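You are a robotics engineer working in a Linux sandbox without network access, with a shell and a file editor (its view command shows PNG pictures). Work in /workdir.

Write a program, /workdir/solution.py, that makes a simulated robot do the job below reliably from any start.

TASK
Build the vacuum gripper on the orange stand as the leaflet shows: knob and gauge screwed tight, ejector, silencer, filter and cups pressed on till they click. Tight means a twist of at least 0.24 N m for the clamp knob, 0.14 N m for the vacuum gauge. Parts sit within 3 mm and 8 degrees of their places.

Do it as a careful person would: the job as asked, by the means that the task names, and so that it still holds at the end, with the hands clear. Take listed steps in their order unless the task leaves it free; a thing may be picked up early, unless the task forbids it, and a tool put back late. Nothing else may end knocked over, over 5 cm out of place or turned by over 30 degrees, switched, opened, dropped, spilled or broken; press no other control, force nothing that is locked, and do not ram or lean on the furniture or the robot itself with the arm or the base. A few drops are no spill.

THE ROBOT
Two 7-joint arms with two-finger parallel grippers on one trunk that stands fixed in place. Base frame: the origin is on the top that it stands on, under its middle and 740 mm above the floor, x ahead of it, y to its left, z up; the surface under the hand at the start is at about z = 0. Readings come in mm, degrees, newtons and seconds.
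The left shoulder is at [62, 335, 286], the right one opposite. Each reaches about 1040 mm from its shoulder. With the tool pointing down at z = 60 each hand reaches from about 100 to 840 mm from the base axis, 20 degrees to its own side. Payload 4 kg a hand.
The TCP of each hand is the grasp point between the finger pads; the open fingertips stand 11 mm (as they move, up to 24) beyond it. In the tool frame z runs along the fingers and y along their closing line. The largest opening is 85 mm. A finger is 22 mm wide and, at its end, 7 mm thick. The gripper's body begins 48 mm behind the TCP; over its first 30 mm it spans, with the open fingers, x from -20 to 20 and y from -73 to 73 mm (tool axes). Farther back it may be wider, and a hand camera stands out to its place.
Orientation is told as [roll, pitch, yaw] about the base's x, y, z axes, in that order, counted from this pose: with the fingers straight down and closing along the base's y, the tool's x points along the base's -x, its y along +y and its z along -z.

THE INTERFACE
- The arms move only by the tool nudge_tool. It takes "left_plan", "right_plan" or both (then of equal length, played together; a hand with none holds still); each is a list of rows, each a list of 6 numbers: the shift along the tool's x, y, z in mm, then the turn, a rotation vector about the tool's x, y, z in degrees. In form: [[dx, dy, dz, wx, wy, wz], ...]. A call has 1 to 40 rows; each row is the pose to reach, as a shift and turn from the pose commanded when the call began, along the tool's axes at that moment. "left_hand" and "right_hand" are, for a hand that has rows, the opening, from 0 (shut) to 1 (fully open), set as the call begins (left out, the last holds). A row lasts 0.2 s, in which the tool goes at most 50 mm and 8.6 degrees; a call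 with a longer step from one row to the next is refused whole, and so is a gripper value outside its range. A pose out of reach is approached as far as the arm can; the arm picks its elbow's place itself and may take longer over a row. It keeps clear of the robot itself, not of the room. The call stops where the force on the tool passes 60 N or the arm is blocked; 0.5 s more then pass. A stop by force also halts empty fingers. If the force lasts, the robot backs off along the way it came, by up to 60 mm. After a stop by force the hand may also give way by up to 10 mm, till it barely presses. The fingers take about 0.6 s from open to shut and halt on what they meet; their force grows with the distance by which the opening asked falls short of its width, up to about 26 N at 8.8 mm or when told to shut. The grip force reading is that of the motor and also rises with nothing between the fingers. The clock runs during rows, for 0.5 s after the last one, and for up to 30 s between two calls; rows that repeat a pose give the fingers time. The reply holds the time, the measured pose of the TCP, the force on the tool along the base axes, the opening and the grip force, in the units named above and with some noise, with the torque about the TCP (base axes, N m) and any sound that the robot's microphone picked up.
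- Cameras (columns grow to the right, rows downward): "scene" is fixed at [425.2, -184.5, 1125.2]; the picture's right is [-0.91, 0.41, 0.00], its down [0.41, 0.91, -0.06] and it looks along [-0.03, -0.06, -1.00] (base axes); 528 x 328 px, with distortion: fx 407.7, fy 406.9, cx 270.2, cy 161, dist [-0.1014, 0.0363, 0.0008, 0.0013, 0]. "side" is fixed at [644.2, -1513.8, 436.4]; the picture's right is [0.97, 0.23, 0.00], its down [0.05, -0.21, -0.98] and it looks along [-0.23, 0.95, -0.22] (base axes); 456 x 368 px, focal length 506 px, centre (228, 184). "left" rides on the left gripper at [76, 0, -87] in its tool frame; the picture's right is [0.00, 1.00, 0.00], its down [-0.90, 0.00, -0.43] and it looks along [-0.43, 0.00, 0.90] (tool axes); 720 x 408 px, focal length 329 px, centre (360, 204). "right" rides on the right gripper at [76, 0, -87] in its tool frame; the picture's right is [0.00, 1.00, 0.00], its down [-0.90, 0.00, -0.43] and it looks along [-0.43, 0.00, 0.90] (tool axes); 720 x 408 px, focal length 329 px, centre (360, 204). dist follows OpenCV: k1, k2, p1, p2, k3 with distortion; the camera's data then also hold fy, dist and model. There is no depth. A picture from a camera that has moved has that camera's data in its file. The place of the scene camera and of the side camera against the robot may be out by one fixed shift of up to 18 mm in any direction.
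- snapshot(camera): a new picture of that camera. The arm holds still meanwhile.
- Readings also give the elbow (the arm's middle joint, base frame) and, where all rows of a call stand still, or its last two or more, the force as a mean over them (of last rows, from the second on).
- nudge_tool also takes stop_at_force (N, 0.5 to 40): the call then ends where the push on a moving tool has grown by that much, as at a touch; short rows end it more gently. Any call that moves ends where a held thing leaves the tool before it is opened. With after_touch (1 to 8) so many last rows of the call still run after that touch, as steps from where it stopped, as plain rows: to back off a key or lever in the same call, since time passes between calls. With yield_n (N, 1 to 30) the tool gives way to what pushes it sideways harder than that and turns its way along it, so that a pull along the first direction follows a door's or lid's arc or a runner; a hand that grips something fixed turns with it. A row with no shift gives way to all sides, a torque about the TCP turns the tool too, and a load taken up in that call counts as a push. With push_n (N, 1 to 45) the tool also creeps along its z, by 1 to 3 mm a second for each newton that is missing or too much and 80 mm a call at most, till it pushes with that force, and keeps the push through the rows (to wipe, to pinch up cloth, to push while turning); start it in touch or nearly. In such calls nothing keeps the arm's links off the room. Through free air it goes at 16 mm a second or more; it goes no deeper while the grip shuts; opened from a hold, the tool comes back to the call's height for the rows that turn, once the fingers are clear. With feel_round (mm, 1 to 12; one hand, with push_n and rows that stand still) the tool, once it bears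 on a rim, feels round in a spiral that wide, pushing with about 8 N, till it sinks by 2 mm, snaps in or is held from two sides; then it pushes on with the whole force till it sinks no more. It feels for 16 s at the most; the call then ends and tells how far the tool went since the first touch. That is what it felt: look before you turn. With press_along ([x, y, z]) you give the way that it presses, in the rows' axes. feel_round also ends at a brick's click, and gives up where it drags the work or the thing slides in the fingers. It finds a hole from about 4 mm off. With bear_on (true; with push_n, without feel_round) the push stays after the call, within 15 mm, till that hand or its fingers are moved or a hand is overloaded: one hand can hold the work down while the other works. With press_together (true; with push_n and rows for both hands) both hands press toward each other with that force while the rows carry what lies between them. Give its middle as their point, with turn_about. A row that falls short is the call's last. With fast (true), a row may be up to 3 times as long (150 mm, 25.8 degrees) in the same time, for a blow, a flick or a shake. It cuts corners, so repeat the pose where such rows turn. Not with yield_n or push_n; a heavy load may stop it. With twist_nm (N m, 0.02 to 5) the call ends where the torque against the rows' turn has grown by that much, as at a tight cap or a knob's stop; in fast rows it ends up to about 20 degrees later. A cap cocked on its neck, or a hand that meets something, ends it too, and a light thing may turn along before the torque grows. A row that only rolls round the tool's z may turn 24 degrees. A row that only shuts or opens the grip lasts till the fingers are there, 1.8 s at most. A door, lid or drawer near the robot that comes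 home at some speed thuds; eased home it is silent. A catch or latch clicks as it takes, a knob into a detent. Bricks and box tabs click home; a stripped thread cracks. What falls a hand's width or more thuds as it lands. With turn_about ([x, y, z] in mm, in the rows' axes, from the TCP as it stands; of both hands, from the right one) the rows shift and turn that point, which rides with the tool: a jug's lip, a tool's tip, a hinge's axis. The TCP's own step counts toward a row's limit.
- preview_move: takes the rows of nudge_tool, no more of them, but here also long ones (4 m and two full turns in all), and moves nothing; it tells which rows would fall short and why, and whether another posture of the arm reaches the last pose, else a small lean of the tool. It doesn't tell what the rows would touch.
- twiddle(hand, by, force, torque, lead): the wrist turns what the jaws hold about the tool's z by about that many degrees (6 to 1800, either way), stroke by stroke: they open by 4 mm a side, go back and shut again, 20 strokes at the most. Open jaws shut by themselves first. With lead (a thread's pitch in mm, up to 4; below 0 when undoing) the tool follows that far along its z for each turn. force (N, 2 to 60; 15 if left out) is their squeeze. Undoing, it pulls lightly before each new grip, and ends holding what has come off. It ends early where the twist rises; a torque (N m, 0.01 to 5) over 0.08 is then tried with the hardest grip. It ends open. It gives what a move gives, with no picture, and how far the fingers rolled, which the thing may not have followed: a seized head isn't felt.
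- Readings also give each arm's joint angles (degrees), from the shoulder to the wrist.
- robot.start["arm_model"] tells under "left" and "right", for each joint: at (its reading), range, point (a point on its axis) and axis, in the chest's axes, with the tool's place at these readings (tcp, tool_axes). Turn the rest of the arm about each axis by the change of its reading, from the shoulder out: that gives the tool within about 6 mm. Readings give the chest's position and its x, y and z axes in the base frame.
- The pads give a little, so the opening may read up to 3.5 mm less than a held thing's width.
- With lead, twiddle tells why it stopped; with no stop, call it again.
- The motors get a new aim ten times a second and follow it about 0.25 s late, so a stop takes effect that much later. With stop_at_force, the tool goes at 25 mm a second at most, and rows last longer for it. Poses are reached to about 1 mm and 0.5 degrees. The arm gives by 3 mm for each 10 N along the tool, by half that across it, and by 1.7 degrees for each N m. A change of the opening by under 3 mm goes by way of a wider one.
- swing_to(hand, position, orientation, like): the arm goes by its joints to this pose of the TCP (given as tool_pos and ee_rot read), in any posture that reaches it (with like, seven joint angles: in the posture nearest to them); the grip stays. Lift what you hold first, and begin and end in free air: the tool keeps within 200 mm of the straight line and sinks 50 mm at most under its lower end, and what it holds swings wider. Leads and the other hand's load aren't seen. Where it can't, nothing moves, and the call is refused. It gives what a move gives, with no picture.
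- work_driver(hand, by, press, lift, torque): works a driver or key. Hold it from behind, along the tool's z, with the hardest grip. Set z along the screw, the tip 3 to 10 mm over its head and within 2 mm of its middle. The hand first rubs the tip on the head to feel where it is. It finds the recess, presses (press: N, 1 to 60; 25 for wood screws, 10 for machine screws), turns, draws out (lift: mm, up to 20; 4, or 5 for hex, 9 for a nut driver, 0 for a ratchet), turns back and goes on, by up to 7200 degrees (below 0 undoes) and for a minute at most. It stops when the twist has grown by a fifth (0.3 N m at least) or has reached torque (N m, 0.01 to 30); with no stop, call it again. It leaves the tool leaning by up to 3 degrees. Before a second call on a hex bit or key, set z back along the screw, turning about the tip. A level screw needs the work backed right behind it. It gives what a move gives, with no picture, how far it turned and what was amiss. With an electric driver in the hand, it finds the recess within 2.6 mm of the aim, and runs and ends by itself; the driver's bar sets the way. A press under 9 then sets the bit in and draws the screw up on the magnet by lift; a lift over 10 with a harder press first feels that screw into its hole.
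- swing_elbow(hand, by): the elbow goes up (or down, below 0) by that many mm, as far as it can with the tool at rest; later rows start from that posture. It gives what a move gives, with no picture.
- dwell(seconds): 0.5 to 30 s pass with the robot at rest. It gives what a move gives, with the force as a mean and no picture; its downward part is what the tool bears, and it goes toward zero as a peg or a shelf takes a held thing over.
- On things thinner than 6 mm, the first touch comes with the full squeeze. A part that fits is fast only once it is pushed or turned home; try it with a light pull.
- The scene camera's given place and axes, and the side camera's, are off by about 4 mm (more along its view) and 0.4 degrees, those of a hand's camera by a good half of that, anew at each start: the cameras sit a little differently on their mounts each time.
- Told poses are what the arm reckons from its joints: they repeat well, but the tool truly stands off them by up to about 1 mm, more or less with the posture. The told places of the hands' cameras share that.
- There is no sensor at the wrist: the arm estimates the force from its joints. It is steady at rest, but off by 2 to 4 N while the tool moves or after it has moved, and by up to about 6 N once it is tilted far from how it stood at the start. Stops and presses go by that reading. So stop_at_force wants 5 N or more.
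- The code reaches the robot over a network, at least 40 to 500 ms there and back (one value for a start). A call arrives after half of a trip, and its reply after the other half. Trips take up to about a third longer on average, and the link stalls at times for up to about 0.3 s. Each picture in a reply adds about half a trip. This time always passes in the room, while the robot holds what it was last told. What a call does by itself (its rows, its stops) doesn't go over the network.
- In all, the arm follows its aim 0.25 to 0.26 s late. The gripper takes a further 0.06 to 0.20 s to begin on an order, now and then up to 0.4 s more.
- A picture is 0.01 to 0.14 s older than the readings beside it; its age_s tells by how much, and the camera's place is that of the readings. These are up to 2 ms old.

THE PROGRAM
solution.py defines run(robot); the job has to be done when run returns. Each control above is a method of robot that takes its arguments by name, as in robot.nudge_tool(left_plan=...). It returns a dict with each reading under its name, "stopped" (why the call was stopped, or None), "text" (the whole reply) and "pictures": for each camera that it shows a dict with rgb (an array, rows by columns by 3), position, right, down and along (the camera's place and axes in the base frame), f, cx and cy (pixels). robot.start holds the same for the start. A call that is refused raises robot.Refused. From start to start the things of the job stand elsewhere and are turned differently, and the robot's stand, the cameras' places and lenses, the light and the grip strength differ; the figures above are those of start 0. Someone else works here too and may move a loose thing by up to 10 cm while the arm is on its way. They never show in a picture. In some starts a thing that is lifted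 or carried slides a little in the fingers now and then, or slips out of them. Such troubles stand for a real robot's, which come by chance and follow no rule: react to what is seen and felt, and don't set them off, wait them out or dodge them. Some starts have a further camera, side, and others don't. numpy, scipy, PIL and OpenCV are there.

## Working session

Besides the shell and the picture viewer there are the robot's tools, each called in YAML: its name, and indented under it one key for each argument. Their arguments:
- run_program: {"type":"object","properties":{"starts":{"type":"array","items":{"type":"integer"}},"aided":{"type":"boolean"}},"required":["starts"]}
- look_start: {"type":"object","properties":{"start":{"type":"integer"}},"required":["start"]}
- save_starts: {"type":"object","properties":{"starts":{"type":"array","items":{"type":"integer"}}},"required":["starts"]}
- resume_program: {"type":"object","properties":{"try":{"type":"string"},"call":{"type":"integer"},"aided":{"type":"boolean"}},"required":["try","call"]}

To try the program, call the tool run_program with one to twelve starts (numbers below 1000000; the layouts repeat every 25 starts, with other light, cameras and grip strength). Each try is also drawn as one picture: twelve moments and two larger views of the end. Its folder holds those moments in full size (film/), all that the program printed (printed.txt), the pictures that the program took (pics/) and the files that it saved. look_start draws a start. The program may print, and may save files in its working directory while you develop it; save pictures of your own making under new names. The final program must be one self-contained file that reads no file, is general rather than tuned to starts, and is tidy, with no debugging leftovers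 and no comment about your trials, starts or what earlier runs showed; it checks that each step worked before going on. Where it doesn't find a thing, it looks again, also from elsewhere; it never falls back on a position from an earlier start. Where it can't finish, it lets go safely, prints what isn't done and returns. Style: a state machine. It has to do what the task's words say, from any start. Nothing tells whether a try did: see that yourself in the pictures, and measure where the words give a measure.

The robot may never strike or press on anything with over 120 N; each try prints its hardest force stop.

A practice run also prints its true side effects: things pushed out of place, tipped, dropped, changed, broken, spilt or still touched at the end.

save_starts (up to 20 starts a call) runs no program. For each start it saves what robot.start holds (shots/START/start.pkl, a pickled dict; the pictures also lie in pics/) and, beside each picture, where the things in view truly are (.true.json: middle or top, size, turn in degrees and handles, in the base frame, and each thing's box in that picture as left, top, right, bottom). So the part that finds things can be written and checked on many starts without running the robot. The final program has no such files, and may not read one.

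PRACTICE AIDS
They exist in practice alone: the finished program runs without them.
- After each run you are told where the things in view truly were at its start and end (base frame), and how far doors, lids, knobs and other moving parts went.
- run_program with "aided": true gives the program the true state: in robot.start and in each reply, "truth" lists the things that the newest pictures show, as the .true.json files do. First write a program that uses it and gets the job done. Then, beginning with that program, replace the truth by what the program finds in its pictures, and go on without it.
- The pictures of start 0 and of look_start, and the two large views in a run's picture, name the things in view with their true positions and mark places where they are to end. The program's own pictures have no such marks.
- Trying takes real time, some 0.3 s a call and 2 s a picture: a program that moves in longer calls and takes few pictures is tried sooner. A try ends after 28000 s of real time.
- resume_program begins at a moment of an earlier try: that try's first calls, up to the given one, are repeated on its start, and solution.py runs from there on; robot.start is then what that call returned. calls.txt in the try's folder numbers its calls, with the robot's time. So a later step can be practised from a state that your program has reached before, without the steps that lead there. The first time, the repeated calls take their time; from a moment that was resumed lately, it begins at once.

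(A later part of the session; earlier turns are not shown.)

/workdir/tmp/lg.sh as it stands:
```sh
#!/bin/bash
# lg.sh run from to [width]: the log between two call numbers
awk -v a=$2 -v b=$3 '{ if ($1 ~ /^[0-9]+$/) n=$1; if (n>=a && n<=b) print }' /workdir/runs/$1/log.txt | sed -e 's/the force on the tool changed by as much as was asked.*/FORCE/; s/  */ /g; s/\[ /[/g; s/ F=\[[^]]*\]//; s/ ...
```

run_program:
  starts: [1000,1001,1002,1003,1004,1005,1006,1007,1008,1009,1010,1011]

```text
start 1000: the program ran to its end; ended at 1075 s after 431 calls; force stops 0; side effects: none; picture: runs/031_start1000/film.png
truly, at the start (base frame, mm): adapter plate middle [319.0, -409.0, 6.0], turned 28.0 degrees; gripper frame middle [155.0, -92.0, 29.0], turned 5.0 degrees; washer middle [352.0, -322.0, 15.0], turned -41.0 degrees; stem sleeve middle [365.0, -139.0, 26.0], turned 89.0 degrees; stem sleeve middle [343.0, -17.0, 18.0], turned 80.0 degrees; stem sleeve middle [351.0, -195.0, 26.0], turned 156.0 degrees; stem sleeve middle [226.0, 166.0, 18.0], turned -135.0 degrees; clamp knob middle [549.0, -441.0, 8.0], turned 160.0 degrees; vacuum gauge middle [427.0, -374.0, 14.0], turned 57.0 degrees; ejector middle [388.0, -442.0, 17.0], turned 42.0 degrees; silencer middle [223.0, -225.0, 12.0], turned -78.0 degrees; air filter middle [460.0, -239.0, 16.0], turned -180.0 degrees; suction cup middle [566.0, -309.0, 23.0], turned -153.0 degrees; suction cup middle [685.0, -485.0, 14.0], turned 78.0 degrees; suction cup middle [518.0, -161.0, 14.0], turned -29.0 degrees; suction cup middle [608.0, -264.0, 23.0], turned 57.0 degrees
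truly, at the end (base frame, mm): adapter plate middle [390.0, -176.0, 46.0], turned -45.0 degrees; gripper frame middle [391.0, -176.0, 81.0], turned -45.0 degrees; washer middle [391.0, -176.0, 66.0], turned -40.0 degrees; stem sleeve middle [487.0, -204.0, 82.0], turned 1.0 degrees; stem sleeve middle [363.0, -80.0, 82.0], turned -159.0 degrees; stem sleeve middle [419.0, -272.0, 82.0], turned 155.0 degrees; stem sleeve middle [295.0, -147.0, 82.0], turned -106.0 degrees; clamp knob middle [390.0, -175.0, 76.0], turned 81.0 degrees; vacuum gauge middle [432.0, -217.0, 78.0], turned -72.0 degrees; ejector middle [358.0, -143.0, 81.0], turned 42.0 degrees; silencer middle [358.0, -143.0, 102.0], turned -78.0 degrees; air filter middle [329.0, -113.0, 80.0], turned 136.0 degrees; suction cup middle [295.0, -147.0, 114.0], turned -93.0 degrees; suction cup middle [363.0, -79.0, 114.0], turned -101.0 degrees; suction cup middle [487.0, -204.0, 114.0], turned -150.0 degrees; suction cup middle [419.0, -272.0, 114.0], turned -3.0 degrees
The adapter plate is on.
The gripper frame is on.
The washer is on.
The clamp knob is on.
The vacuum gauge is on.
The ejector is on.
The silencer is on.
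The air filter is on.
The stem sleeve is on.
The stem sleeve is on.
The stem sleeve is on.
The stem sleeve is on.
The suction cup is on.
The suction cup is on.
The suction cup is on.
The suction cup is on.
The vacuum gripper is built.

start 1001: the program ran to its end; ended at 1472 s after 559 calls; force stops 0; side effects: none; picture: runs/031_start1001/film.png
truly, at the start (base frame, mm): adapter plate middle [379.0, -348.0, 6.0], turned -4.0 degrees; gripper frame middle [254.0, 47.0, 29.0], turned -90.0 degrees; washer middle [158.0, -302.0, 15.0], turned -57.0 degrees; stem sleeve middle [144.0, -156.0, 18.0], turned -152.0 degrees; stem sleeve middle [461.0, 94.0, 18.0], turned 106.0 degrees; stem sleeve middle [228.0, -237.0, 18.0], turned 113.0 degrees; stem sleeve middle [290.0, -160.0, 18.0], turned 149.0 degrees; clamp knob middle [209.0, -391.0, 8.0], turned 79.0 degrees; vacuum gauge middle [292.0, -516.0, 23.0], turned 36.0 degrees; ejector middle [389.0, -235.0, 17.0], turned 22.0 degrees; silencer middle [422.0, -526.0, 12.0], turned 93.0 degrees; air filter middle [512.0, -451.0, 16.0], turned 11.0 degrees; suction cup middle [340.0, -150.0, 14.0], turned 128.0 degrees; suction cup middle [231.0, -623.0, 14.0], turned -58.0 degrees; suction cup middle [339.0, -672.0, 14.0], turned 17.0 degrees; suction cup middle [278.0, -319.0, 14.0], turned 31.0 degrees
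truly, at the end (base frame, mm): adapter plate middle [302.0, -250.0, 46.0], turned -90.0 degrees; gripper frame middle [302.0, -250.0, 81.0], turned -91.0 degrees; washer middle [302.0, -250.0, 66.0], turned -114.0 degrees; stem sleeve middle [253.0, -337.0, 82.0], turned -153.0 degrees; stem sleeve middle [255.0, -162.0, 82.0], turned -41.0 degrees; stem sleeve middle [350.0, -163.0, 82.0], turned 8.0 degrees; stem sleeve middle [350.0, -338.0, 82.0], turned -50.0 degrees; clamp knob middle [302.0, -250.0, 76.0], turned 151.0 degrees; vacuum gauge middle [301.0, -308.0, 78.0], turned -156.0 degrees; ejector middle [302.0, -204.0, 81.0], turned 21.0 degrees; silencer middle [302.0, -204.0, 102.0], turned 94.0 degrees; air filter middle [303.0, -162.0, 80.0], turned 11.0 degrees; suction cup middle [253.0, -337.0, 114.0], turned 127.0 degrees; suction cup middle [351.0, -162.0, 114.0], turned -59.0 degrees; suction cup middle [349.0, -338.0, 114.0], turned -148.0 degrees; suction cup middle [255.0, -161.0, 114.0], turned 91.0 degrees
The adapter plate is on.
The gripper frame is on.
The washer is on.
The clamp knob is on.
The vacuum gauge is on.
The ejector is on.
The silencer is on.
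The air filter is on.
The stem sleeve is on.
The stem sleeve is on.
The stem sleeve is on.
verify: the stem sleeve isn't at its place
The stem sleeve is on.
The suction cup is on.
The suction cup is on.
The suction cup is on.
The suction cup is on.
The vacuum gripper is built.

start 1002: the program ran to its end; ended at 219 s after 71 calls; force stops 0; side effects: none; picture: runs/031_start1002/film.png
truly, at the start (base frame, mm): adapter plate middle [204.0, -265.0, 6.0], turned 87.0 degrees; gripper frame middle [166.0, -2.0, 29.0], turned -174.0 degrees; washer middle [237.0, -378.0, 15.0], turned -91.0 degrees; stem sleeve middle [270.0, -109.0, 18.0], turned 163.0 degrees; stem sleeve middle [135.0, -142.0, 18.0], turned 27.0 degrees; stem sleeve middle [396.0, -137.0, 18.0], turned -48.0 degrees; stem sleeve middle [431.0, 163.0, 18.0], turned 177.0 degrees; clamp knob middle [249.0, -548.0, 8.0], turned 95.0 degrees; vacuum gauge middle [330.0, -327.0, 14.0], turned -72.0 degrees; ejector middle [333.0, -697.0, 17.0], turned -28.0 degrees; silencer middle [351.0, -592.0, 21.0], turned 162.0 degrees; air filter middle [519.0, -497.0, 16.0], turned -121.0 degrees; suction cup middle [398.0, -306.0, 14.0], turned -145.0 degrees; suction cup middle [330.0, -142.0, 14.0], turned 10.0 degrees; suction cup middle [133.0, -427.0, 14.0], turned 45.0 degrees; suction cup middle [405.0, -491.0, 14.0], turned 49.0 degrees
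truly, at the end (base frame, mm): adapter plate middle [204.0, -265.0, 6.0], turned 87.0 degrees; gripper frame middle [166.0, -2.0, 29.0], turned -174.0 degrees; washer middle [237.0, -378.0, 15.0], turned -91.0 degrees; stem sleeve middle [270.0, -109.0, 18.0], turned 163.0 degrees; stem sleeve middle [135.0, -142.0, 18.0], turned 27.0 degrees; stem sleeve middle [396.0, -137.0, 18.0], turned -48.0 degrees; stem sleeve middle [431.0, 163.0, 18.0], turned 177.0 degrees; clamp knob middle [249.0, -548.0, 8.0], turned 95.0 degrees; vacuum gauge middle [466.0, -562.0, 17.0], turned -165.0 degrees; ejector middle [333.0, -697.0, 17.0], turned -28.0 degrees; silencer middle [351.0, -592.0, 21.0], turned 162.0 degrees; air filter middle [519.0, -497.0, 16.0], turned -121.0 degrees; suction cup middle [398.0, -306.0, 14.0], turned -145.0 degrees; suction cup middle [330.0, -142.0, 14.0], turned 10.0 degrees; suction cup middle [133.0, -427.0, 14.0], turned 45.0 degrees; suction cup middle [405.0, -491.0, 14.0], turned 49.0 degrees
carry: there is no clear way for the right arm
approach: there is no clear way for the right arm
approach: there is no clear way for the right arm
approach: there is no clear way for the right arm
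approach: there is no clear way for the right arm
approach: there is no clear way for the right arm
approach: there is no clear way for the right arm
approach: there is no clear way for the right arm
approach: there is no clear way for the right arm
approach: there is no clear way for the right arm
approach: there is no clear way for the right arm
approach: there is no clear way for the right arm
approach: there is no clear way for the right arm
finish: there is no clear way for the right arm
Not done: adapter plate, gripper frame, washer, clamp knob, vacuum gauge, ejector, silencer, air filter, stem sleeve, stem sleeve, stem sleeve, stem sleeve, suction cup, suction cup, suction cup, suction cup.

start 1003: the program ran to its end; ended at 1450 s after 508 calls; force stops 0; side effects: none; picture: runs/031_start1003/film.png
truly, at the start (base frame, mm): adapter plate middle [190.0, -49.0, 6.0], turned -36.0 degrees; gripper frame middle [185.0, 159.0, 29.0], turned 82.0 degrees; washer middle [158.0, -128.0, 15.0], turned -92.0 degrees; stem sleeve middle [275.0, 375.0, 18.0], turned 161.0 degrees; stem sleeve middle [265.0, -25.0, 26.0], turned -80.0 degrees; stem sleeve middle [175.0, 321.0, 18.0], turned -63.0 degrees; stem sleeve middle [286.0, 124.0, 18.0], turned -80.0 degrees; clamp knob middle [234.0, -226.0, 8.0], turned -105.0 degrees; vacuum gauge middle [160.0, -245.0, 14.0], turned -48.0 degrees; ejector middle [366.0, -154.0, 17.0], turned 6.0 degrees; silencer middle [368.0, -242.0, 21.0], turned 35.0 degrees; air filter middle [252.0, -458.0, 16.0], turned 110.0 degrees; suction cup middle [182.0, -334.0, 14.0], turned 93.0 degrees; suction cup middle [455.0, -372.0, 14.0], turned 106.0 degrees; suction cup middle [332.0, -297.0,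 23.0], turned -48.0 degrees; suction cup middle [389.0, -65.0, 14.0], turned 72.0 degrees
truly, at the end (base frame, mm): adapter plate middle [302.0, -50.0, 46.0], turned -90.0 degrees; gripper frame middle [302.0, -50.0, 81.0], turned -90.0 degrees; washer middle [302.0, -50.0, 66.0], turned -92.0 degrees; stem sleeve middle [351.0, 38.0, 82.0], turned -4.0 degrees; stem sleeve middle [350.0, -138.0, 82.0], turned 69.0 degrees; stem sleeve middle [255.0, 38.0, 82.0], turned -62.0 degrees; stem sleeve middle [254.0, -137.0, 82.0], turned 55.0 degrees; clamp knob middle [302.0, -50.0, 76.0], turned -118.0 degrees; vacuum gauge middle [302.0, -108.0, 78.0], turned 63.0 degrees; ejector middle [302.0, -4.0, 81.0], turned 111.0 degrees; silencer middle [302.0, -4.0, 102.0], turned 34.0 degrees; air filter middle [303.0, 38.0, 80.0], turned 48.0 degrees; suction cup middle [255.0, 38.0, 114.0], turned 93.0 degrees; suction cup middle [350.0, -138.0, 114.0], turned -119.0 degrees; suction cup middle [351.0, 38.0, 114.0], turned 116.0 degrees; suction cup middle [254.0, -138.0, 114.0], turned -48.0 degrees
The adapter plate is on.
The gripper frame is on.
The washer is on.
The clamp knob is on.
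The vacuum gauge is on.
The ejector is on.
The silencer is on.
The air filter is on.
The stem sleeve is on.
The stem sleeve is on.
The stem sleeve is on.
The stem sleeve is on.
The suction cup is on.
The suction cup is on.
The suction cup is on.
The suction cup is on.
The vacuum gripper is built.

start 1004: the program ran to its end; ended at 1288 s after 470 calls; force stops 0; side effects: none; picture: runs/031_start1004/film.png
truly, at the start (base frame, mm): adapter plate middle [136.0, -196.0, 6.0], turned -82.0 degrees; gripper frame middle [156.0, 61.0, 29.0], turned -69.0 degrees; washer middle [252.0, -187.0, 15.0], turned -96.0 degrees; stem sleeve middle [482.0, 182.0, 18.0], turned 105.0 degrees; stem sleeve middle [355.0, 241.0, 27.0], turned -112.0 degrees; stem sleeve middle [265.0, 293.0, 18.0], turned 163.0 degrees; stem sleeve middle [448.0, -59.0, 18.0], turned 60.0 degrees; clamp knob middle [524.0, -446.0, 8.0], turned -157.0 degrees; vacuum gauge middle [179.0, -490.0, 14.0], turned 5.0 degrees; ejector middle [219.0, -94.0, 17.0], turned -138.0 degrees; silencer middle [416.0, -212.0, 12.0], turned 85.0 degrees; air filter middle [296.0, -272.0, 16.0], turned 8.0 degrees; suction cup middle [405.0, 16.0, 14.0], turned 45.0 degrees; suction cup middle [284.0, -456.0, 14.0], turned -140.0 degrees; suction cup middle [342.0, -194.0, 14.0], turned 122.0 degrees; suction cup middle [172.0, -318.0, 14.0], turned -140.0 degrees
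truly, at the end (base frame, mm): adapter plate middle [352.0, -100.0, 46.0], turned -90.0 degrees; gripper frame middle [353.0, -100.0, 81.0], turned -90.0 degrees; washer middle [352.0, -100.0, 66.0], turned -97.0 degrees; stem sleeve middle [401.0, -13.0, 82.0], turned -61.0 degrees; stem sleeve middle [400.0, -189.0, 82.0], turned 97.0 degrees; stem sleeve middle [305.0, -188.0, 82.0], turned -62.0 degrees; stem sleeve middle [305.0, -13.0, 82.0], turned 90.0 degrees; clamp knob middle [352.0, -100.0, 76.0], turned -175.0 degrees; vacuum gauge middle [353.0, -158.0, 78.0], turned 9.0 degrees; ejector middle [353.0, -54.0, 81.0], turned -153.0 degrees; silencer middle [353.0, -54.0, 102.0], turned 54.0 degrees; air filter middle [353.0, -12.0, 80.0], turned -52.0 degrees; suction cup middle [401.0, -188.0, 114.0], turned -120.0 degrees; suction cup middle [305.0, -12.0, 114.0], turned 144.0 degrees; suction cup middle [305.0, -188.0, 114.0], turned -28.0 degrees; suction cup middle [401.0, -12.0, 114.0], turned 84.0 degrees
The adapter plate is on.
The gripper frame is on.
The washer is on.
The clamp knob is on.
The vacuum gauge is on.
The ejector is on.
The silencer is on.
The air filter is on.
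The stem sleeve is on.
The stem sleeve is on.
The stem sleeve is on.
The stem sleeve is on.
The suction cup is on.
The suction cup is on.
The suction cup is on.
The suction cup is on.
The vacuum gripper is built.

start 1005: the program ran to its end; ended at 1145 s after 450 calls; force stops 0; side effects: none; picture: runs/031_start1005/film.png
truly, at the start (base frame, mm): adapter plate middle [180.0, -146.0, 6.0], turned -16.0 degrees; gripper frame middle [225.0, 239.0, 29.0], turned -88.0 degrees; washer middle [256.0, -185.0, 15.0], turned -80.0 degrees; stem sleeve middle [195.0, -55.0, 18.0], turned -62.0 degrees; stem sleeve middle [434.0, 2.0, 18.0], turned -159.0 degrees; stem sleeve middle [251.0, -78.0, 18.0], turned 19.0 degrees; stem sleeve middle [313.0, -120.0, 26.0], turned -130.0 degrees; clamp knob middle [129.0, -47.0, 8.0], turned -119.0 degrees; vacuum gauge middle [414.0, -443.0, 23.0], turned -23.0 degrees; ejector middle [470.0, -512.0, 17.0], turned -34.0 degrees; silencer middle [371.0, -213.0, 12.0], turned -50.0 degrees; air filter middle [95.0, -215.0, 16.0], turned -2.0 degrees; suction cup middle [234.0, -274.0, 14.0], turned 126.0 degrees; suction cup middle [322.0, -35.0, 12.0], turned -109.0 degrees; suction cup middle [487.0, -224.0, 14.0], turned 105.0 degrees; suction cup middle [242.0, -469.0, 14.0], turned -163.0 degrees
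truly, at the end (base frame, mm): adapter plate middle [353.0, -100.0, 46.0], turned -90.0 degrees; gripper frame middle [353.0, -100.0, 81.0], turned -90.0 degrees; washer middle [352.0, -101.0, 66.0], turned -81.0 degrees; stem sleeve middle [401.0, -188.0, 82.0], turned 87.0 degrees; stem sleeve middle [305.0, -12.0, 82.0], turned 85.0 degrees; stem sleeve middle [400.0, -13.0, 82.0], turned 172.0 degrees; stem sleeve middle [305.0, -188.0, 82.0], turned -129.0 degrees; clamp knob middle [352.0, -100.0, 76.0], turned -139.0 degrees; vacuum gauge middle [352.0, -158.0, 78.0], turned 145.0 degrees; ejector middle [353.0, -54.0, 81.0], turned -94.0 degrees; silencer middle [353.0, -54.0, 102.0], turned 25.0 degrees; air filter middle [353.0, -12.0, 80.0], turned 13.0 degrees; suction cup middle [304.0, -188.0, 114.0], turned 126.0 degrees; suction cup middle [400.0, -189.0, 114.0], turned -124.0 degrees; suction cup middle [401.0, -13.0, 114.0], turned 105.0 degrees; suction cup middle [305.0, -12.0, 114.0], turned 92.0 degrees
The adapter plate is on.
The gripper frame is on.
The washer is on.
The clamp knob is on.
The vacuum gauge is on.
The ejector is on.
The silencer is on.
The air filter is on.
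The stem sleeve is on.
The stem sleeve is on.
The stem sleeve is on.
The stem sleeve is on.
The suction cup is on.
The suction cup is on.
The suction cup is on.
The suction cup is on.
The vacuum gripper is built.

start 1006: the program ran to its end; ended at 1932 s after 756 calls; force stops 0; side effects: none; picture: runs/031_start1006/film.png
truly, at the start (base frame, mm): adapter plate middle [341.0, -51.0, 6.0], turned 108.0 degrees; gripper frame middle [197.0, 293.0, 29.0], turned -88.0 degrees; washer middle [109.0, -55.0, 15.0], turned -118.0 degrees; stem sleeve middle [18.0, 109.0, 18.0], turned -50.0 degrees; stem sleeve middle [299.0, 162.0, 18.0], turned -143.0 degrees; stem sleeve middle [223.0, 103.0, 18.0], turned 40.0 degrees; stem sleeve middle [135.0, 35.0, 18.0], turned -130.0 degrees; clamp knob middle [318.0, 92.0, 8.0], turned -93.0 degrees; vacuum gauge middle [277.0, -398.0, 14.0], turned 82.0 degrees; ejector middle [315.0, -257.0, 26.0], turned -172.0 degrees; silencer middle [172.0, -62.0, 12.0], turned -172.0 degrees; air filter middle [270.0, -327.0, 25.0], turned -153.0 degrees; suction cup middle [89.0, 117.0, 14.0], turned 132.0 degrees; suction cup middle [143.0, -170.0, 14.0], turned -173.0 degrees; suction cup middle [327.0, -103.0, 14.0], turned -60.0 degrees; suction cup middle [410.0, -267.0, 14.0], turned -54.0 degrees
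truly, at the end (base frame, mm): gripper frame middle [252.0, 0.0, 81.0], turned -90.0 degrees; washer middle [252.0, 0.0, 66.0], turned -118.0 degrees; stem sleeve middle [205.0, 88.0, 82.0], turned -96.0 degrees; stem sleeve middle [299.0, -88.0, 82.0], turned 67.0 degrees; stem sleeve middle [204.0, -87.0, 82.0], turned -156.0 degrees; stem sleeve middle [301.0, 88.0, 82.0], turned 80.0 degrees; clamp knob middle [252.0, 0.0, 76.0], turned -81.0 degrees; vacuum gauge middle [252.0, -58.0, 78.0], turned -108.0 degrees; ejector middle [252.0, 46.0, 81.0], turned 37.0 degrees; silencer middle [252.0, 46.0, 102.0], turned -173.0 degrees; air filter middle [253.0, 88.0, 80.0], turned 74.0 degrees; suction cup middle [301.0, 88.0, 114.0], turned 12.0 degrees; suction cup middle [204.0, -88.0, 114.0], turned -173.0 degrees; suction cup middle [384.0, -32.0, 16.0], turned 146.0 degrees; suction cup middle [300.0, -88.0, 114.0], turned -130.0 degrees
The adapter plate is on.
The gripper frame is on.
approach: the washer isn't as it was
The washer is on.
The clamp knob is on.
The vacuum gauge is on.
The ejector is on.
The silencer is on.
carry: the air filter has slipped out of the fingers
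The air filter is on.
The stem sleeve is on.
The stem sleeve is on.
The stem sleeve is on.
carry: the stem sleeve has slipped out of the fingers
The stem sleeve is on.
approach: the suction cup isn't as it was
The suction cup is on.
The suction cup is on.
The suction cup is on.
Not done: suction cup.

start 1007: the program ran to its end; ended at 1260 s after 485 calls; force stops 0; side effects: none; picture: runs/031_start1007/film.png
truly, at the start (base frame, mm): adapter plate middle [213.0, -107.0, 6.0], turned -67.0 degrees; gripper frame middle [236.0, 77.0, 29.0], turned 116.0 degrees; washer middle [251.0, -199.0, 15.0], turned -95.0 degrees; stem sleeve middle [374.0, 267.0, 18.0], turned 32.0 degrees; stem sleeve middle [282.0, -94.0, 18.0], turned -138.0 degrees; stem sleeve middle [436.0, -18.0, 8.0], turned 88.0 degrees; stem sleeve middle [345.0, -88.0, 18.0], turned 172.0 degrees; clamp knob middle [289.0, -479.0, 8.0], turned -132.0 degrees; vacuum gauge middle [529.0, -483.0, 14.0], turned -11.0 degrees; ejector middle [273.0, -295.0, 17.0], turned 169.0 degrees; silencer middle [389.0, -293.0, 12.0], turned 52.0 degrees; air filter middle [393.0, -354.0, 25.0], turned -92.0 degrees; suction cup middle [452.0, -144.0, 14.0], turned 92.0 degrees; suction cup middle [447.0, -208.0, 14.0], turned -10.0 degrees; suction cup middle [254.0, -560.0, 14.0], turned 180.0 degrees; suction cup middle [408.0, -432.0, 23.0], turned -122.0 degrees
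truly, at the end (base frame, mm): adapter plate middle [352.0, -200.0, 46.0], turned -90.0 degrees; gripper frame middle [352.0, -200.0, 81.0], turned -90.0 degrees; washer middle [352.0, -200.0, 66.0], turned -95.0 degrees; stem sleeve middle [304.0, -288.0, 82.0], turned -28.0 degrees; stem sleeve middle [400.0, -287.0, 82.0], turned 41.0 degrees; stem sleeve middle [304.0, -111.0, 82.0], turned -68.0 degrees; stem sleeve middle [400.0, -112.0, 82.0], turned -7.0 degrees; clamp knob middle [352.0, -200.0, 76.0], turned -149.0 degrees; vacuum gauge middle [352.0, -258.0, 78.0], turned 135.0 degrees; ejector middle [352.0, -154.0, 81.0], turned -132.0 degrees; silencer middle [352.0, -154.0, 102.0], turned 109.0 degrees; air filter middle [352.0, -112.0, 80.0], turned -77.0 degrees; suction cup middle [400.0, -288.0, 114.0], turned -58.0 degrees; suction cup middle [400.0, -112.0, 114.0], turned 139.0 degrees; suction cup middle [304.0, -112.0, 114.0], turned -120.0 degrees; suction cup middle [304.0, -288.0, 114.0], turned 13.0 degrees
The adapter plate is on.
The gripper frame is on.
The washer is on.
The clamp knob is on.
The vacuum gauge is on.
The ejector is on.
The silencer is on.
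The air filter is on.
The stem sleeve is on.
The stem sleeve is on.
The stem sleeve is on.
The stem sleeve is on.
The suction cup is on.
The suction cup is on.
The suction cup is on.
The suction cup is on.
The vacuum gripper is built.

start 1008: the program ran to its end; ended at 1305 s after 467 calls; force stops 0; side effects: none; picture: runs/031_start1008/film.png
truly, at the start (base frame, mm): adapter plate middle [200.0, -378.0, 6.0], turned -121.0 degrees; gripper frame middle [166.0, 146.0, 29.0], turned 40.0 degrees; washer middle [207.0, -283.0, 15.0], turned -61.0 degrees; stem sleeve middle [210.0, -99.0, 18.0], turned 132.0 degrees; stem sleeve middle [575.0, 216.0, 18.0], turned 134.0 degrees; stem sleeve middle [339.0, 322.0, 18.0], turned 23.0 degrees; stem sleeve middle [270.0, -183.0, 26.0], turned 171.0 degrees; clamp knob middle [178.0, -172.0, 8.0], turned -2.0 degrees; vacuum gauge middle [311.0, -253.0, 14.0], turned -176.0 degrees; ejector middle [124.0, -33.0, 17.0], turned 128.0 degrees; silencer middle [412.0, -95.0, 12.0], turned 179.0 degrees; air filter middle [397.0, -267.0, 16.0], turned -66.0 degrees; suction cup middle [97.0, -241.0, 14.0], turned -49.0 degrees; suction cup middle [456.0, -562.0, 14.0], turned 71.0 degrees; suction cup middle [322.0, -318.0, 23.0], turned -147.0 degrees; suction cup middle [202.0, -456.0, 14.0], turned 129.0 degrees
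truly, at the end (base frame, mm): adapter plate middle [302.0, -151.0, 46.0], turned -90.0 degrees; gripper frame middle [302.0, -149.0, 81.0], turned -90.0 degrees; washer middle [302.0, -149.0, 66.0], turned -61.0 degrees; stem sleeve middle [255.0, -237.0, 82.0], turned -5.0 degrees; stem sleeve middle [254.0, -62.0, 82.0], turned 135.0 degrees; stem sleeve middle [350.0, -62.0, 82.0], turned 24.0 degrees; stem sleeve middle [350.0, -237.0, 82.0], turned 20.0 degrees; clamp knob middle [302.0, -150.0, 76.0], turned -19.0 degrees; vacuum gauge middle [302.0, -207.0, 78.0], turned 39.0 degrees; ejector middle [302.0, -103.0, 81.0], turned 38.0 degrees; silencer middle [302.0, -103.0, 102.0], turned 179.0 degrees; air filter middle [302.0, -61.0, 80.0], turned -66.0 degrees; suction cup middle [350.0, -238.0, 114.0], turned 71.0 degrees; suction cup middle [350.0, -62.0, 114.0], turned 71.0 degrees; suction cup middle [254.0, -237.0, 114.0], turned 78.0 degrees; suction cup middle [254.0, -61.0, 114.0], turned 174.0 degrees
The adapter plate is on.
The gripper frame is on.
The washer is on.
The clamp knob is on.
The vacuum gauge is on.
The ejector is on.
The silencer is on.
The air filter is on.
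The stem sleeve is on.
The stem sleeve is on.
The stem sleeve is on.
The stem sleeve is on.
The suction cup is on.
The suction cup is on.
The suction cup is on.
The suction cup is on.
The vacuum gripper is built.

start 1009: the program ran to its end; ended at 1363 s after 512 calls; force stops 0; side effects: none; picture: runs/031_start1009/film.png
truly, at the start (base frame, mm): adapter plate middle [331.0, -92.0, 6.0], turned -114.0 degrees; gripper frame middle [237.0, 186.0, 29.0], turned -16.0 degrees; washer middle [210.0, -291.0, 15.0], turned -83.0 degrees; stem sleeve middle [405.0, -76.0, 18.0], turned 167.0 degrees; stem sleeve middle [459.0, -39.0, 18.0], turned 18.0 degrees; stem sleeve middle [272.0, 18.0, 18.0], turned 108.0 degrees; stem sleeve middle [245.0, -169.0, 18.0], turned 92.0 degrees; clamp knob middle [167.0, -211.0, 8.0], turned -1.0 degrees; vacuum gauge middle [238.0, -483.0, 14.0], turned 128.0 degrees; ejector middle [467.0, -349.0, 11.0], turned 88.0 degrees; silencer middle [283.0, -302.0, 12.0], turned 34.0 degrees; air filter middle [419.0, -555.0, 10.0], turned 177.0 degrees; suction cup middle [255.0, -589.0, 14.0], turned -120.0 degrees; suction cup middle [438.0, -264.0, 14.0], turned 121.0 degrees; suction cup middle [536.0, -445.0, 14.0], turned -6.0 degrees; suction cup middle [221.0, -363.0, 14.0], turned 27.0 degrees
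truly, at the end (base frame, mm): adapter plate middle [352.0, -200.0, 46.0], turned -90.0 degrees; gripper frame middle [353.0, -200.0, 81.0], turned -90.0 degrees; washer middle [353.0, -200.0, 66.0], turned -84.0 degrees; stem sleeve middle [400.0, -288.0, 82.0], turned -163.0 degrees; stem sleeve middle [400.0, -112.0, 82.0], turned -162.0 degrees; stem sleeve middle [305.0, -287.0, 82.0], turned -101.0 degrees; stem sleeve middle [304.0, -111.0, 82.0], turned -41.0 degrees; clamp knob middle [352.0, -200.0, 76.0], turned -17.0 degrees; vacuum gauge middle [352.0, -258.0, 78.0], turned -144.0 degrees; ejector middle [353.0, -154.0, 81.0], turned -60.0 degrees; silencer middle [353.0, -154.0, 102.0], turned 35.0 degrees; air filter middle [353.0, -112.0, 80.0], turned -120.0 degrees; suction cup middle [304.0, -288.0, 114.0], turned 15.0 degrees; suction cup middle [400.0, -288.0, 114.0], turned -15.0 degrees; suction cup middle [401.0, -112.0, 114.0], turned -126.0 degrees; suction cup middle [305.0, -112.0, 114.0], turned -108.0 degrees
The adapter plate is on.
The gripper frame is on.
The washer is on.
The clamp knob is on.
The vacuum gauge is on.
The ejector is on.
The silencer is on.
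The air filter is on.
The stem sleeve is on.
The stem sleeve is on.
The stem sleeve is on.
The stem sleeve is on.
The suction cup isn't home yet.
The suction cup is on.
The suction cup is on.
The suction cup is on.
The suction cup is on.
The vacuum gripper is built.

start 1010: the program ran to its end; ended at 1326 s after 479 calls; force stops 0; side effects: none; picture: runs/031_start1010/film.png
truly, at the start (base frame, mm): adapter plate middle [388.0, -287.0, 6.0], turned 120.0 degrees; gripper frame middle [213.0, 133.0, 29.0], turned -165.0 degrees; washer middle [249.0, -300.0, 15.0], turned -86.0 degrees; stem sleeve middle [279.0, -72.0, 18.0], turned -112.0 degrees; stem sleeve middle [393.0, -181.0, 26.0], turned 65.0 degrees; stem sleeve middle [213.0, -68.0, 18.0], turned 178.0 degrees; stem sleeve middle [319.0, -232.0, 26.0], turned -110.0 degrees; clamp knob middle [236.0, -157.0, 8.0], turned -73.0 degrees; vacuum gauge middle [331.0, -634.0, 14.0], turned -122.0 degrees; ejector middle [273.0, -234.0, 17.0], turned 104.0 degrees; silencer middle [580.0, -520.0, 12.0], turned 178.0 degrees; air filter middle [179.0, -277.0, 16.0], turned 0.0 degrees; suction cup middle [283.0, -438.0, 14.0], turned -140.0 degrees; suction cup middle [442.0, -187.0, 14.0], turned -153.0 degrees; suction cup middle [148.0, -417.0, 14.0], turned -145.0 degrees; suction cup middle [479.0, -444.0, 14.0], turned 161.0 degrees
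truly, at the end (base frame, mm): adapter plate middle [352.0, -199.0, 46.0], turned -90.0 degrees; gripper frame middle [352.0, -200.0, 81.0], turned -90.0 degrees; washer middle [352.0, -200.0, 66.0], turned -87.0 degrees; stem sleeve middle [400.0, -287.0, 82.0], turned 38.0 degrees; stem sleeve middle [400.0, -112.0, 82.0], turned -87.0 degrees; stem sleeve middle [305.0, -111.0, 82.0], turned -142.0 degrees; stem sleeve middle [305.0, -288.0, 82.0], turned 24.0 degrees; clamp knob middle [352.0, -200.0, 76.0], turned -89.0 degrees; vacuum gauge middle [352.0, -258.0, 78.0], turned 49.0 degrees; ejector middle [352.0, -154.0, 81.0], turned -150.0 degrees; silencer middle [352.0, -154.0, 102.0], turned 177.0 degrees; air filter middle [352.0, -112.0, 80.0], turned -105.0 degrees; suction cup middle [400.0, -112.0, 114.0], turned 116.0 degrees; suction cup middle [400.0, -288.0, 114.0], turned 57.0 degrees; suction cup middle [304.0, -112.0, 114.0], turned -144.0 degrees; suction cup middle [304.0, -288.0, 114.0], turned -64.0 degrees
The adapter plate is on.
The gripper frame is on.
The washer is on.
The clamp knob is on.
The vacuum gauge is on.
The ejector isn't home yet.
The ejector is on.
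The silencer is on.
The air filter is on.
The stem sleeve is on.
The stem sleeve is on.
The stem sleeve is on.
The stem sleeve is on.
The suction cup is on.
The suction cup is on.
The suction cup is on.
The suction cup is on.
The vacuum gripper is built.

start 1011: the program ran to its end; ended at 1294 s after 515 calls; force stops 0; side effects: none; picture: runs/031_start1011/film.png
truly, at the start (base frame, mm): adapter plate middle [162.0, -135.0, 6.0], turned 57.0 degrees; gripper frame middle [123.0, 182.0, 29.0], turned 173.0 degrees; washer middle [178.0, -276.0, 15.0], turned -64.0 degrees; stem sleeve middle [218.0, -68.0, 18.0], turned -124.0 degrees; stem sleeve middle [354.0, -42.0, 18.0], turned -40.0 degrees; stem sleeve middle [409.0, -38.0, 18.0], turned -34.0 degrees; stem sleeve middle [431.0, 301.0, 18.0], turned -140.0 degrees; clamp knob middle [213.0, -437.0, 8.0], turned -153.0 degrees; vacuum gauge middle [475.0, -546.0, 14.0], turned 165.0 degrees; ejector middle [241.0, -225.0, 11.0], turned 164.0 degrees; silencer middle [402.0, -552.0, 12.0], turned 42.0 degrees; air filter middle [452.0, -406.0, 16.0], turned -76.0 degrees; suction cup middle [273.0, -253.0, 14.0], turned -62.0 degrees; suction cup middle [400.0, -170.0, 14.0], turned -68.0 degrees; suction cup middle [440.0, -476.0, 14.0], turned -104.0 degrees; suction cup middle [131.0, -451.0, 14.0], turned -171.0 degrees
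truly, at the end (base frame, mm): adapter plate middle [302.0, -151.0, 46.0], turned -90.0 degrees; gripper frame middle [302.0, -150.0, 81.0], turned -90.0 degrees; washer middle [303.0, -150.0, 66.0], turned 72.0 degrees; stem sleeve middle [350.0, -61.0, 82.0], turned 78.0 degrees; stem sleeve middle [350.0, -237.0, 82.0], turned -159.0 degrees; stem sleeve middle [255.0, -62.0, 82.0], turned -33.0 degrees; stem sleeve middle [254.0, -237.0, 82.0], turned -140.0 degrees; clamp knob middle [302.0, -150.0, 76.0], turned -146.0 degrees; vacuum gauge middle [302.0, -208.0, 78.0], turned -24.0 degrees; ejector middle [302.0, -104.0, 81.0], turned -59.0 degrees; silencer middle [302.0, -104.0, 102.0], turned 118.0 degrees; air filter middle [303.0, -62.0, 80.0], turned 134.0 degrees; suction cup middle [254.0, -238.0, 114.0], turned -62.0 degrees; suction cup middle [350.0, -238.0, 114.0], turned 127.0 degrees; suction cup middle [351.0, -62.0, 114.0], turned -104.0 degrees; suction cup middle [255.0, -62.0, 114.0], turned -134.0 degrees
The adapter plate is on.
The gripper frame is on.
The washer is on.
The clamp knob is on.
The vacuum gauge is on.
The ejector is on.
The silencer is on.
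The air filter is on.
The stem sleeve is on.
The stem sleeve is on.
The stem sleeve is on.
The stem sleeve is on.
The suction cup is on.
The suction cup is on.
The suction cup is on.
The suction cup is on.
The vacuum gripper is built.
```

```bash
cd /workdir/tmp && python3 rep.py 031 | cut -c1-220; ./lg.sh 031_start1002 22 75 220
```

```text
031_start1000 clicks 7 twiddle --T-T moves 5 shares .92/0.1 .92/-0.0 .61/-0.2 .78/-1.8 .78/0.0 .89/-0.5 .71/0.3 .73/-0.2 .78/-1.7 .81/-3.0 .81/-3.4 .83/-2.0 .92/0.1 .93/-0.1 .86/-0.5 .94/0.3
     339 SLID stem sleeve [ 3. 0.1 -1.7 0. -1.8 -0. ]
031_start1001 clicks 7 twiddle --T-T moves 8 shares .90/-0.1 .84/0.1 .79/-0.1 .66/-1.9 .75/0.1 .91/-0.1 .86/0.0 .86/0.5 .82/-0.9 .77/-1.8 .77/-2.9 .09/-1.3 .31/45.9 .10/-1.9 .81/-1.1 .94/0.5 .94/-1.0 .95/-0.1 .97/-0.4
     95 SLID washer [ 1.6 -0.1 0.3 -0. -4. -0. ]
     234 feel  is now the measured one
     389 SLID stem sleeve [ 2. 0. -2. -0. -0.8 0. ]
     392 SLID stem sleeve [ 2. 0. -2.1 -0. -0.7 -0. ]
     393 heard thud
     400 verify: the stem sleeve isn't at its place
     451 carry: REFUSED
031_start1002 clicks 0 twiddle  moves 1 shares 
     55 carry: there is no clear way for the right arm
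     58 carry: REFUSED
     70 approach: there is no clear way for the right arm
     71 approach: there is no clear way for the right arm
     71 approach: there is no clear way for the right arm
     71 approach: there is no clear way for the right arm
     71 approach: there is no clear way for the right arm
     71 approach: there is no clear way for the right arm
     71 approach: there is no clear way for the right arm
     71 approach: there is no clear way for the right arm
     71 approach: there is no clear way for the right arm
     71 approach: there is no clear way for the right arm
     71 approach: there is no clear way for the right arm
     71 approach: there is no clear way for the right arm
     71 PRINT finish: there is no clear way for the right arm
031_start1003 clicks 7 twiddle --T-T moves 7 shares .97/-0.1 .94/0.0 .97/-0.2 .70/-0.8 .68/0.4 .88/-0.8 .86/-0.1 .82/0.2 .84/-1.0 .85/-0.2 .81/-1.4 .87/-0.4 .93/0.6 .98/0.5 .86/-0.5 .97/-0.0
     305 feel  is now the measured one
     361 SLID stem sleeve [ 3.9 0. -0.1 -0. -6.7 -0. ]
031_start1004 clicks 7 twiddle --T-T moves 6 shares .96/-0.1 .90/0.1 .93/0.4 .79/-1.7 .72/-0.8 .88/-0.1 .87/0.0 .87/0.5 .85/-0.4 .76/-1.3 .80/-2.5 .82/-1.5 .91/0.3 .93/-0.2 .87/0.1 .92/0.4
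031_start1005 clicks 7 twiddle --T-T moves 5 shares .95/-0.6 .93/0.1 .94/0.2 .79/-2.1 .73/0.0 .91/-0.3 .77/0.1 .77/-0.0 .78/-1.2 .76/-1.3 .80/-2.3 .84/0.2 .86/-0.7 .93/-1.8 .94/-0.0 .96/-0.1
     172 SLID clamp knob [ 2.4 0. -1.4 0. -0. -0. ]
     256 SLID air filter [ 4. 0. -3.8 -0. -3.8 0. ]
     277 feel  is now the measured one
031_start1006 clicks 6 twiddle --T-T moves 6 shares .87/0.1 .91/0.0 .83/0.4 .68/-1.1 .72/-1.0 .85/-0.5 .70/0.2 .75/0.1 .81/-1.8 .82/-1.0 .84/-2.7 .81/-1.2 .96/-0.9 .93/-1.7 .90/-0.8
     169 approach: the washer isn't as it was
     314 carry: the air filter has slipped out of the fingers
     416 heard thud | stopped (right hand): the held thing left 
     416 carry: the stem sleeve has slipped out of the fingers
     493 approach: the suction cup isn't as it was
031_start1007 clicks 7 twiddle --T-T moves 5 shares .97/-0.1 .93/0.0 1.00/-0.7 .78/-1.7 .76/-0.5 .96/-0.0 .82/-0.0 .75/0.1 .78/-1.6 .81/-0.7 .78/-2.1 .83/0.1 .93/-0.5 .93/-0.4 .86/-0.5 .92/-0.1
     383 SLID stem sleeve [ 2.3 0. -2.5 -0. 0.7 -0. ]
     478 feel  is now the measured one
031_start1008 clicks 7 twiddle --T-T moves 6 shares .90/-0.6 .85/0.0 .95/-1.3 .82/-0.8 .75/0.5 .94/-0.2 .78/0.2 .84/0.2 .85/-1.4 .81/-1.2 .77/-2.3 .79/-0.9 .94/-0.7 .94/-0.1 .94/-0.7 .95/-0.3
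     72 SLID vacuum gauge [-1.7 0.1 2.6 0. 2.2 0. ]
     344 SLID stem sleeve [ 3.1 -0. 0.3 0. -6.3 0. ]
     401 feel  is now the measured one
031_start1009 clicks 7 twiddle --T-T moves 7 shares .95/-0.5 .89/0.0 .94/-0.3 .72/-2.5 .57/-1.1 .90/-0.7 .68/0.8 .81/-0.1 .83/-1.7 .82/-1.2 .81/-2.5 .81/-0.7 .89/0.3 .92/-1.3 .95/-0.5 .90/-0.7 .90/-0.4
     208 SLID vacuum gauge [-0.8 -0. 3.1 -0. -0.6 0. ]
     228 SLID vacuum gauge [ 0.8 0. -2.3 0. 1.5 0. ]
     250 carry: REFUSED
     255 SLID ejector [ 0.6 0. -2.8 -0. 3.3 -0.1]
     411 feel  is now the measured one
     431 feel  is now the measured one
     438 PRINT The suction cup isn't home yet.
     464 feel  is now the measured one
     505 feel  is now the measured one
031_start1010 clicks 7 twiddle --T-T moves 5 shares .99/-0.4 .93/0.0 .81/-0.3 .61/-2.0 .69/-0.5 .89/0.4 .87/-0.0 .80/0.0 .88/-0.8 .81/0.2 .71/-0.5 .74/-1.2 .78/-1.2 .80/-3.0 .81/-0.8 .89/-1.2 .96/-0.1 .84/-1.0 .91/-1.1
     232 PRINT The ejector isn't home yet.
     295 SLID stem sleeve [ 2.8 -0. -2.6 0. -0.7 -0. ]
     392 feel  is now the measured one
031_start1011 clicks 7 twiddle --T-T moves 8 shares .98/0.1 .90/0.0 .97/-1.0 .84/-0.8 .69/-0.5 .96/0.2 .89/0.3 .89/0.6 .85/-1.1 .81/-1.0 .85/-0.8 .79/-0.9 .92/0.3 .95/0.1 .94/0.1 .95/0.2
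     54 SLID stem sleeve [ 2.3 -0. -2.3 -0. -1.2 0. ]
     270 carry: REFUSED
     275 SLID ejector [-0.3 0. -2.3 0. 3.2 0. ]
     333 feel  is now the measured one
     508 feel  is now the measured one
 22 swing l p=[280.4 180.5 300.3] r=[0. -0.1 -89.9] w=85.2 [34. -4. 0. 112. 0. 72. -124.] 
 23 picture 7 left survey
 24 swing l p=[148.9 575.1 479.9] r=[-0.1 -0.1 -110. ] w=85.2 [-64. -6. 5. 80. 1. 106. -1.] 
 25 swing r p=[129.9 -569.7 299.4] r=[-0.2 -0.1 134.8] w=85.2 [-71. -7. 3. 114. 0. 73. 28.] 
 26 picture 8 right survey
 27 swing r p=[149. -574.1 479.8] r=[0.1 0.2 110.1] w=85.2 [-69. -6. 1. 80. 0. 106. 0.] 
 28 swing l p=[430. 479.7 300.5] r=[0.1 0.1 -0.1] w=85.2 [-23. 13. -1. 92. 0. 74. -158.] 
 29 picture 9 left survey
 30 swing l p=[149.1 574.6 480.1] r=[0.1 0. -109.8] w=85.2 [-67. -6. 2. 80. 0. 106. -0.] 
 31 swing r p=[430.2 -569.7 300. ] r=[0. 0. 45.1] w=85.2 [-33. 19. 0. 85. 0. 76. -102.] 
 32 picture 10 right survey
 33 swing r p=[148.7 -573.9 480.8] r=[0. 0.1 109.9] w=85.2 [-66. -6. 3. 80. 0. 106. -0.] 
 34 swing l p=[130.1 480.1 300. ] r=[0.1 -0.2 -179.8] w=85.2 [-62. -19. 2. 123. 1. 77. 64.] 
 35 picture 11 left survey
 36 swing l p=[363.2 135.4 130.1] r=[-0.5 0. -179.8] w=85.2 [32. 22. -1. 117. 1. 41. -34.] 
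 37 swing l p=[129.2 -120.1 299.9] r=[-0.2 0.2 -180. ] w=85.2 [80. 21. -2. 82. 1. 77. -82.] 
 38 picture 12 left survey
 39 swing l p=[310.4 -210.2 190. ] r=[0. -0.1 180. ] w=85.2 [65. 44. 0. 62. -0. 74. -65.] 
 40 picture 13 left survey
 41 swing l p=[310.2 -209.7 189.4] r=[0.1 0. -135.2] w=85.2 [66. 44. 2. 62. -1. 74. -109.] 
 42 picture 14 left survey
 43 swing l p=[310.4 -299.9 189.6] r=[0.1 0. -135.2] w=85.2 [68. 60. 1. 30. -1. 90. -113.] 
 44 picture 15 left survey
 stand[302 -250 40]q0.84 tray[334 -494 9]q0.86 tray[363 48 8]q0.72 rest[237 -378 6]q0.77 frame[167 -2 30]q0.87 plate[204 -265 6]q0.85 sleeve[270 -109 18]q0.89 cup[330 -141 13]q0.88 sleeve[135 -142 18]q0.87 cup[399 -306 1
== choose (step 0, call 44)
 plan right gauge[330 -327 13]t180q0.71 slant 140 open 47 gap 10 -> [446.5 -547. 16.4] cpu 2.7
== approach (step 0, call 44)
 45 swing l p=[421.2 182.3 169.9] r=[0.3 -0.1 -127. ] w=85.2 [22. 20. 0. 109. -0. 50. -75.] 
 46 swing l p=[149.2 574.8 480.4] r=[0.1 0. -110.2] w=85.2 [-68. -6. 2. 80. 0. 106. 0.] 
 47 nudge r {'right_hand': 0.66} p=[148.8 -574. 480.5] r=[0. 0.1 109.9] w=56 
 48 swing r p=[332.9 -336.4 97.9] r=[0.2 -40.1 104.8] w=56.4 [-32. 37. -0. 119. -31. 59. -19.] 
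 49 nudge r p=[331.9 -336.2 87.7] r=[0.2 -40.2 104.8] w=56 
 50 picture 16 right approach
== choose (step 0, call 50)
 plan right gauge[330 -327 13]t180q0.53 slant 140 open 47 gap 10 -> [446.5 -547. 16.4] cpu 2.2
== grasp (step 0, call 50)
 51 nudge r {'right_hand': 0.55} p=[331.5 -335.4 76.3] r=[0.2 -40.2 104.8] w=47.2 
 52 nudge r {'stop_at_force': 8} p=[331.8 -335. 26.3] r=[0.2 -40.1 104.8] w=47.2 
 53 nudge r {'right_hand': 0} p=[331.9 -335.1 26.4] r=[0.2 -40.1 104.8] w=32.8 
 54 nudge r p=[331.6 -334.9 38.6] r=[0.2 -40.1 104.9] w=32.8 
== carry (step 0, call 54)
 55 nudge r p=[331.6 -335.6 88.9] r=[0.2 -40. 104.8] w=32.8 
 TROUBLE there is no clear way for the right arm
 PRINT carry: there is no clear way for the right arm
== recover (step 0, call 55)
 56 nudge r p=[332.6 -335.5 98.3] r=[0.2 -40. 104.9] w=32.8 
== carry (step 0, call 56)
 57 swing r p=[287. -356.9 170. ] r=[-15.1 -11.2 107.9] w=32.8 [-31. -0. 2. 141. -29. 42. -19.] 
58 swing_to REFUSED swing_to was refused: it found no way there; nothing moved [-31. -0. 2. 141. -29. 42. -19.] [2. 39. -0. 126. -90. -48. 20.]
 59 nudge r p=[425.2 -418.4 147.8] r=[-23.6 6. 105.2] w=32.8 [-24. 12. -3. 136. -43. 12. -12.] 
 60 nudge r p=[489.6 -488.8 120.7] r=[-21.7 25.5 99.3] w=32.8 [2. 25. 17. 132. -50. -9. -13.] 
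 61 nudge r p=[474.8 -542.3 109.2] r=[-5. 46.8 102.5] w=32.8 [42. 55. 64. 129. -82. 4. 6.] 
 62 nudge r p=[466.6 -547.3 110.1] r=[-0.2 50.1 104.8] w=32.8 
 63 nudge r p=[466.8 -547.1 69.9] r=[-0.3 50. 104.7] w=32.8 
== set_down (step 0, call 63)
 64 picture 17 right set_down
 65 nudge r p=[467.1 -548. 38.6] r=[-0.2 50.1 104.7] w=32.8 
 66 nudge r {'stop_at_force': 6} p=[466.6 -548.1 24.8] r=[-0.3 50.1 104.7] w=32.8 stopped in row 7 (right hand): FORCE
 67 nudge r {'right_hand': 0.52} p=[466.6 -548.1 24.7] r=[-0.3 50.1 104.7] w=44.5 
 68 nudge r p=[467. -548. 49.3] r=[-0.3 50. 104.7] w=44.5 
 69 nudge r {'right_hand': 0.66} p=[466.8 -547.6 86.1] r=[-0.2 50. 104.8] w=56.4 
 70 picture 18 right set_down
== choose (step 0, call 70)
 plan left cup[399 -306 13]q0.85 slant 0 open 46 gap 10 -> [410. -260. 0.] cpu 1.2
== approach (step 0, call 70)
 TROUBLE there is no clear way for the right arm
 PRINT approach: there is no clear way for the right arm
== recover (step 0, call 70)
 71 nudge r p=[466.5 -547.5 196.2] r=[-0.3 50. 104.7] w=56.4 
== choose (step 0, call 71)
 plan right cup[399 -306 13]q0.85 slant 0 open 46 gap 10 -> [410. -260. 0.1] cpu 1.2
== approach (step 0, call 71)
 TROUBLE there is no clear way for the right arm
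 PRINT approach: there is no clear way for the right arm
== recover (step 0, call 71)
== choose (step 0, call 71)
 plan right cup[399 -306 13]q0.85 slant 0 open 46 gap 10 -> [410. -260. 0.1] cpu 1.2
== approach (step 0, call 71)
 TROUBLE there is no clear way for the right arm
 PRINT approach: there is no clear way for the right arm
== recover (step 0, call 71)
== choose (step 0, call 71)
 plan left cup[399 -306 13]q0.85 slant 0 open 46 gap 10 -> [410. -260. 0.1] cpu 1.1
== approach (step 0, call 71)
 TROUBLE there is no clear way for the right arm
 PRINT approach: there is no clear way for the right arm
== recover (step 0, call 71)
== choose (step 0, call 71)
 plan right cup[399 -306 13]q0.85 slant 0 open 46 gap 10 -> [410. -260. 0.1] cpu 1.1
== approach (step 0, call 71)
 TROUBLE there is no clear way for the right arm
 PRINT approach: there is no clear way for the right arm
== recover (step 0, call 71)
== choose (step 0, call 71)
 plan left cup[399 -306 13]q0.85 slant 0 open 46 gap 10 -> [410. -260. 0.1] cpu 0.9
== approach (step 0, call 71)
 TROUBLE there is no clear way for the right arm
 PRINT approach: there is no clear way for the right arm
== recover (step 0, call 71)
== choose (step 0, call 71)
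 plan right cup[399 -306 13]q0.85 slant 0 open 46 gap 10 -> [410. -260. 0.] cpu 1
== approach (step 0, call 71)
 TROUBLE there is no clear way for the right arm
 PRINT approach: there is no clear way for the right arm
== recover (step 0, call 71)
== choose (step 0, call 71)
 plan left cup[399 -306 13]q0.85 slant 0 open 46 gap 10 -> [410. -260. 0.1] cpu 1
== approach (step 0, call 71)
 TROUBLE there is no clear way for the right arm
 PRINT approach: there is no clear way for the right arm
== recover (step 0, call 71)
== choose (step 0, call 71)
 plan right cup[399 -306 13]q0.85 slant 0 open 46 gap 10 -> [410. -260. 0.1] cpu 0.9
== approach (step 0, call 71)
 TROUBLE there is no clear way for the right arm
 PRINT approach: there is no clear way for the right arm
== recover (step 0, call 71)
== choose (step 0, call 71)
 plan left cup[399 -306 13]q0.85 slant 0 open 46 gap 10 -> [410. -260. 0.1] cpu 1
== approach (step 0, call 71)
 TROUBLE there is no clear way for the right arm
 PRINT approach: there is no clear way for the right arm
== recover (step 0, call 71)
== choose (step 0, call 71)
 plan right cup[399 -306 13]q0.85 slant 15 open 46 gap 10 -> [410. -260. 0.1] cpu 1.9
== approach (step 0, call 71)
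 TROUBLE there is no clear way for the right arm
 PRINT approach: there is no clear way for the right arm
== recover (step 0, call 71)
== choose (step 0, call 71)
 plan right cup[399 -306 13]q0.85 slant 15 open 46 gap 10 -> [410. -260. 0.1] cpu 1.7
== approach (step 0, call 71)
 TROUBLE there is no clear way for the right arm
 PRINT approach: there is no clear way for the right arm
== recover (step 0, call 71)
== choose (step 0, call 71)
 PRINT finish: there is no clear way for the right arm
 PRINT Not done: adapter plate, gripper frame, washer, clamp knob, vacuum gauge, ejector, silencer, air filter, stem sleeve, stem sleeve, stem sleeve, stem sleeve, suction cup, suction cup, suction cup, suction cup.
```

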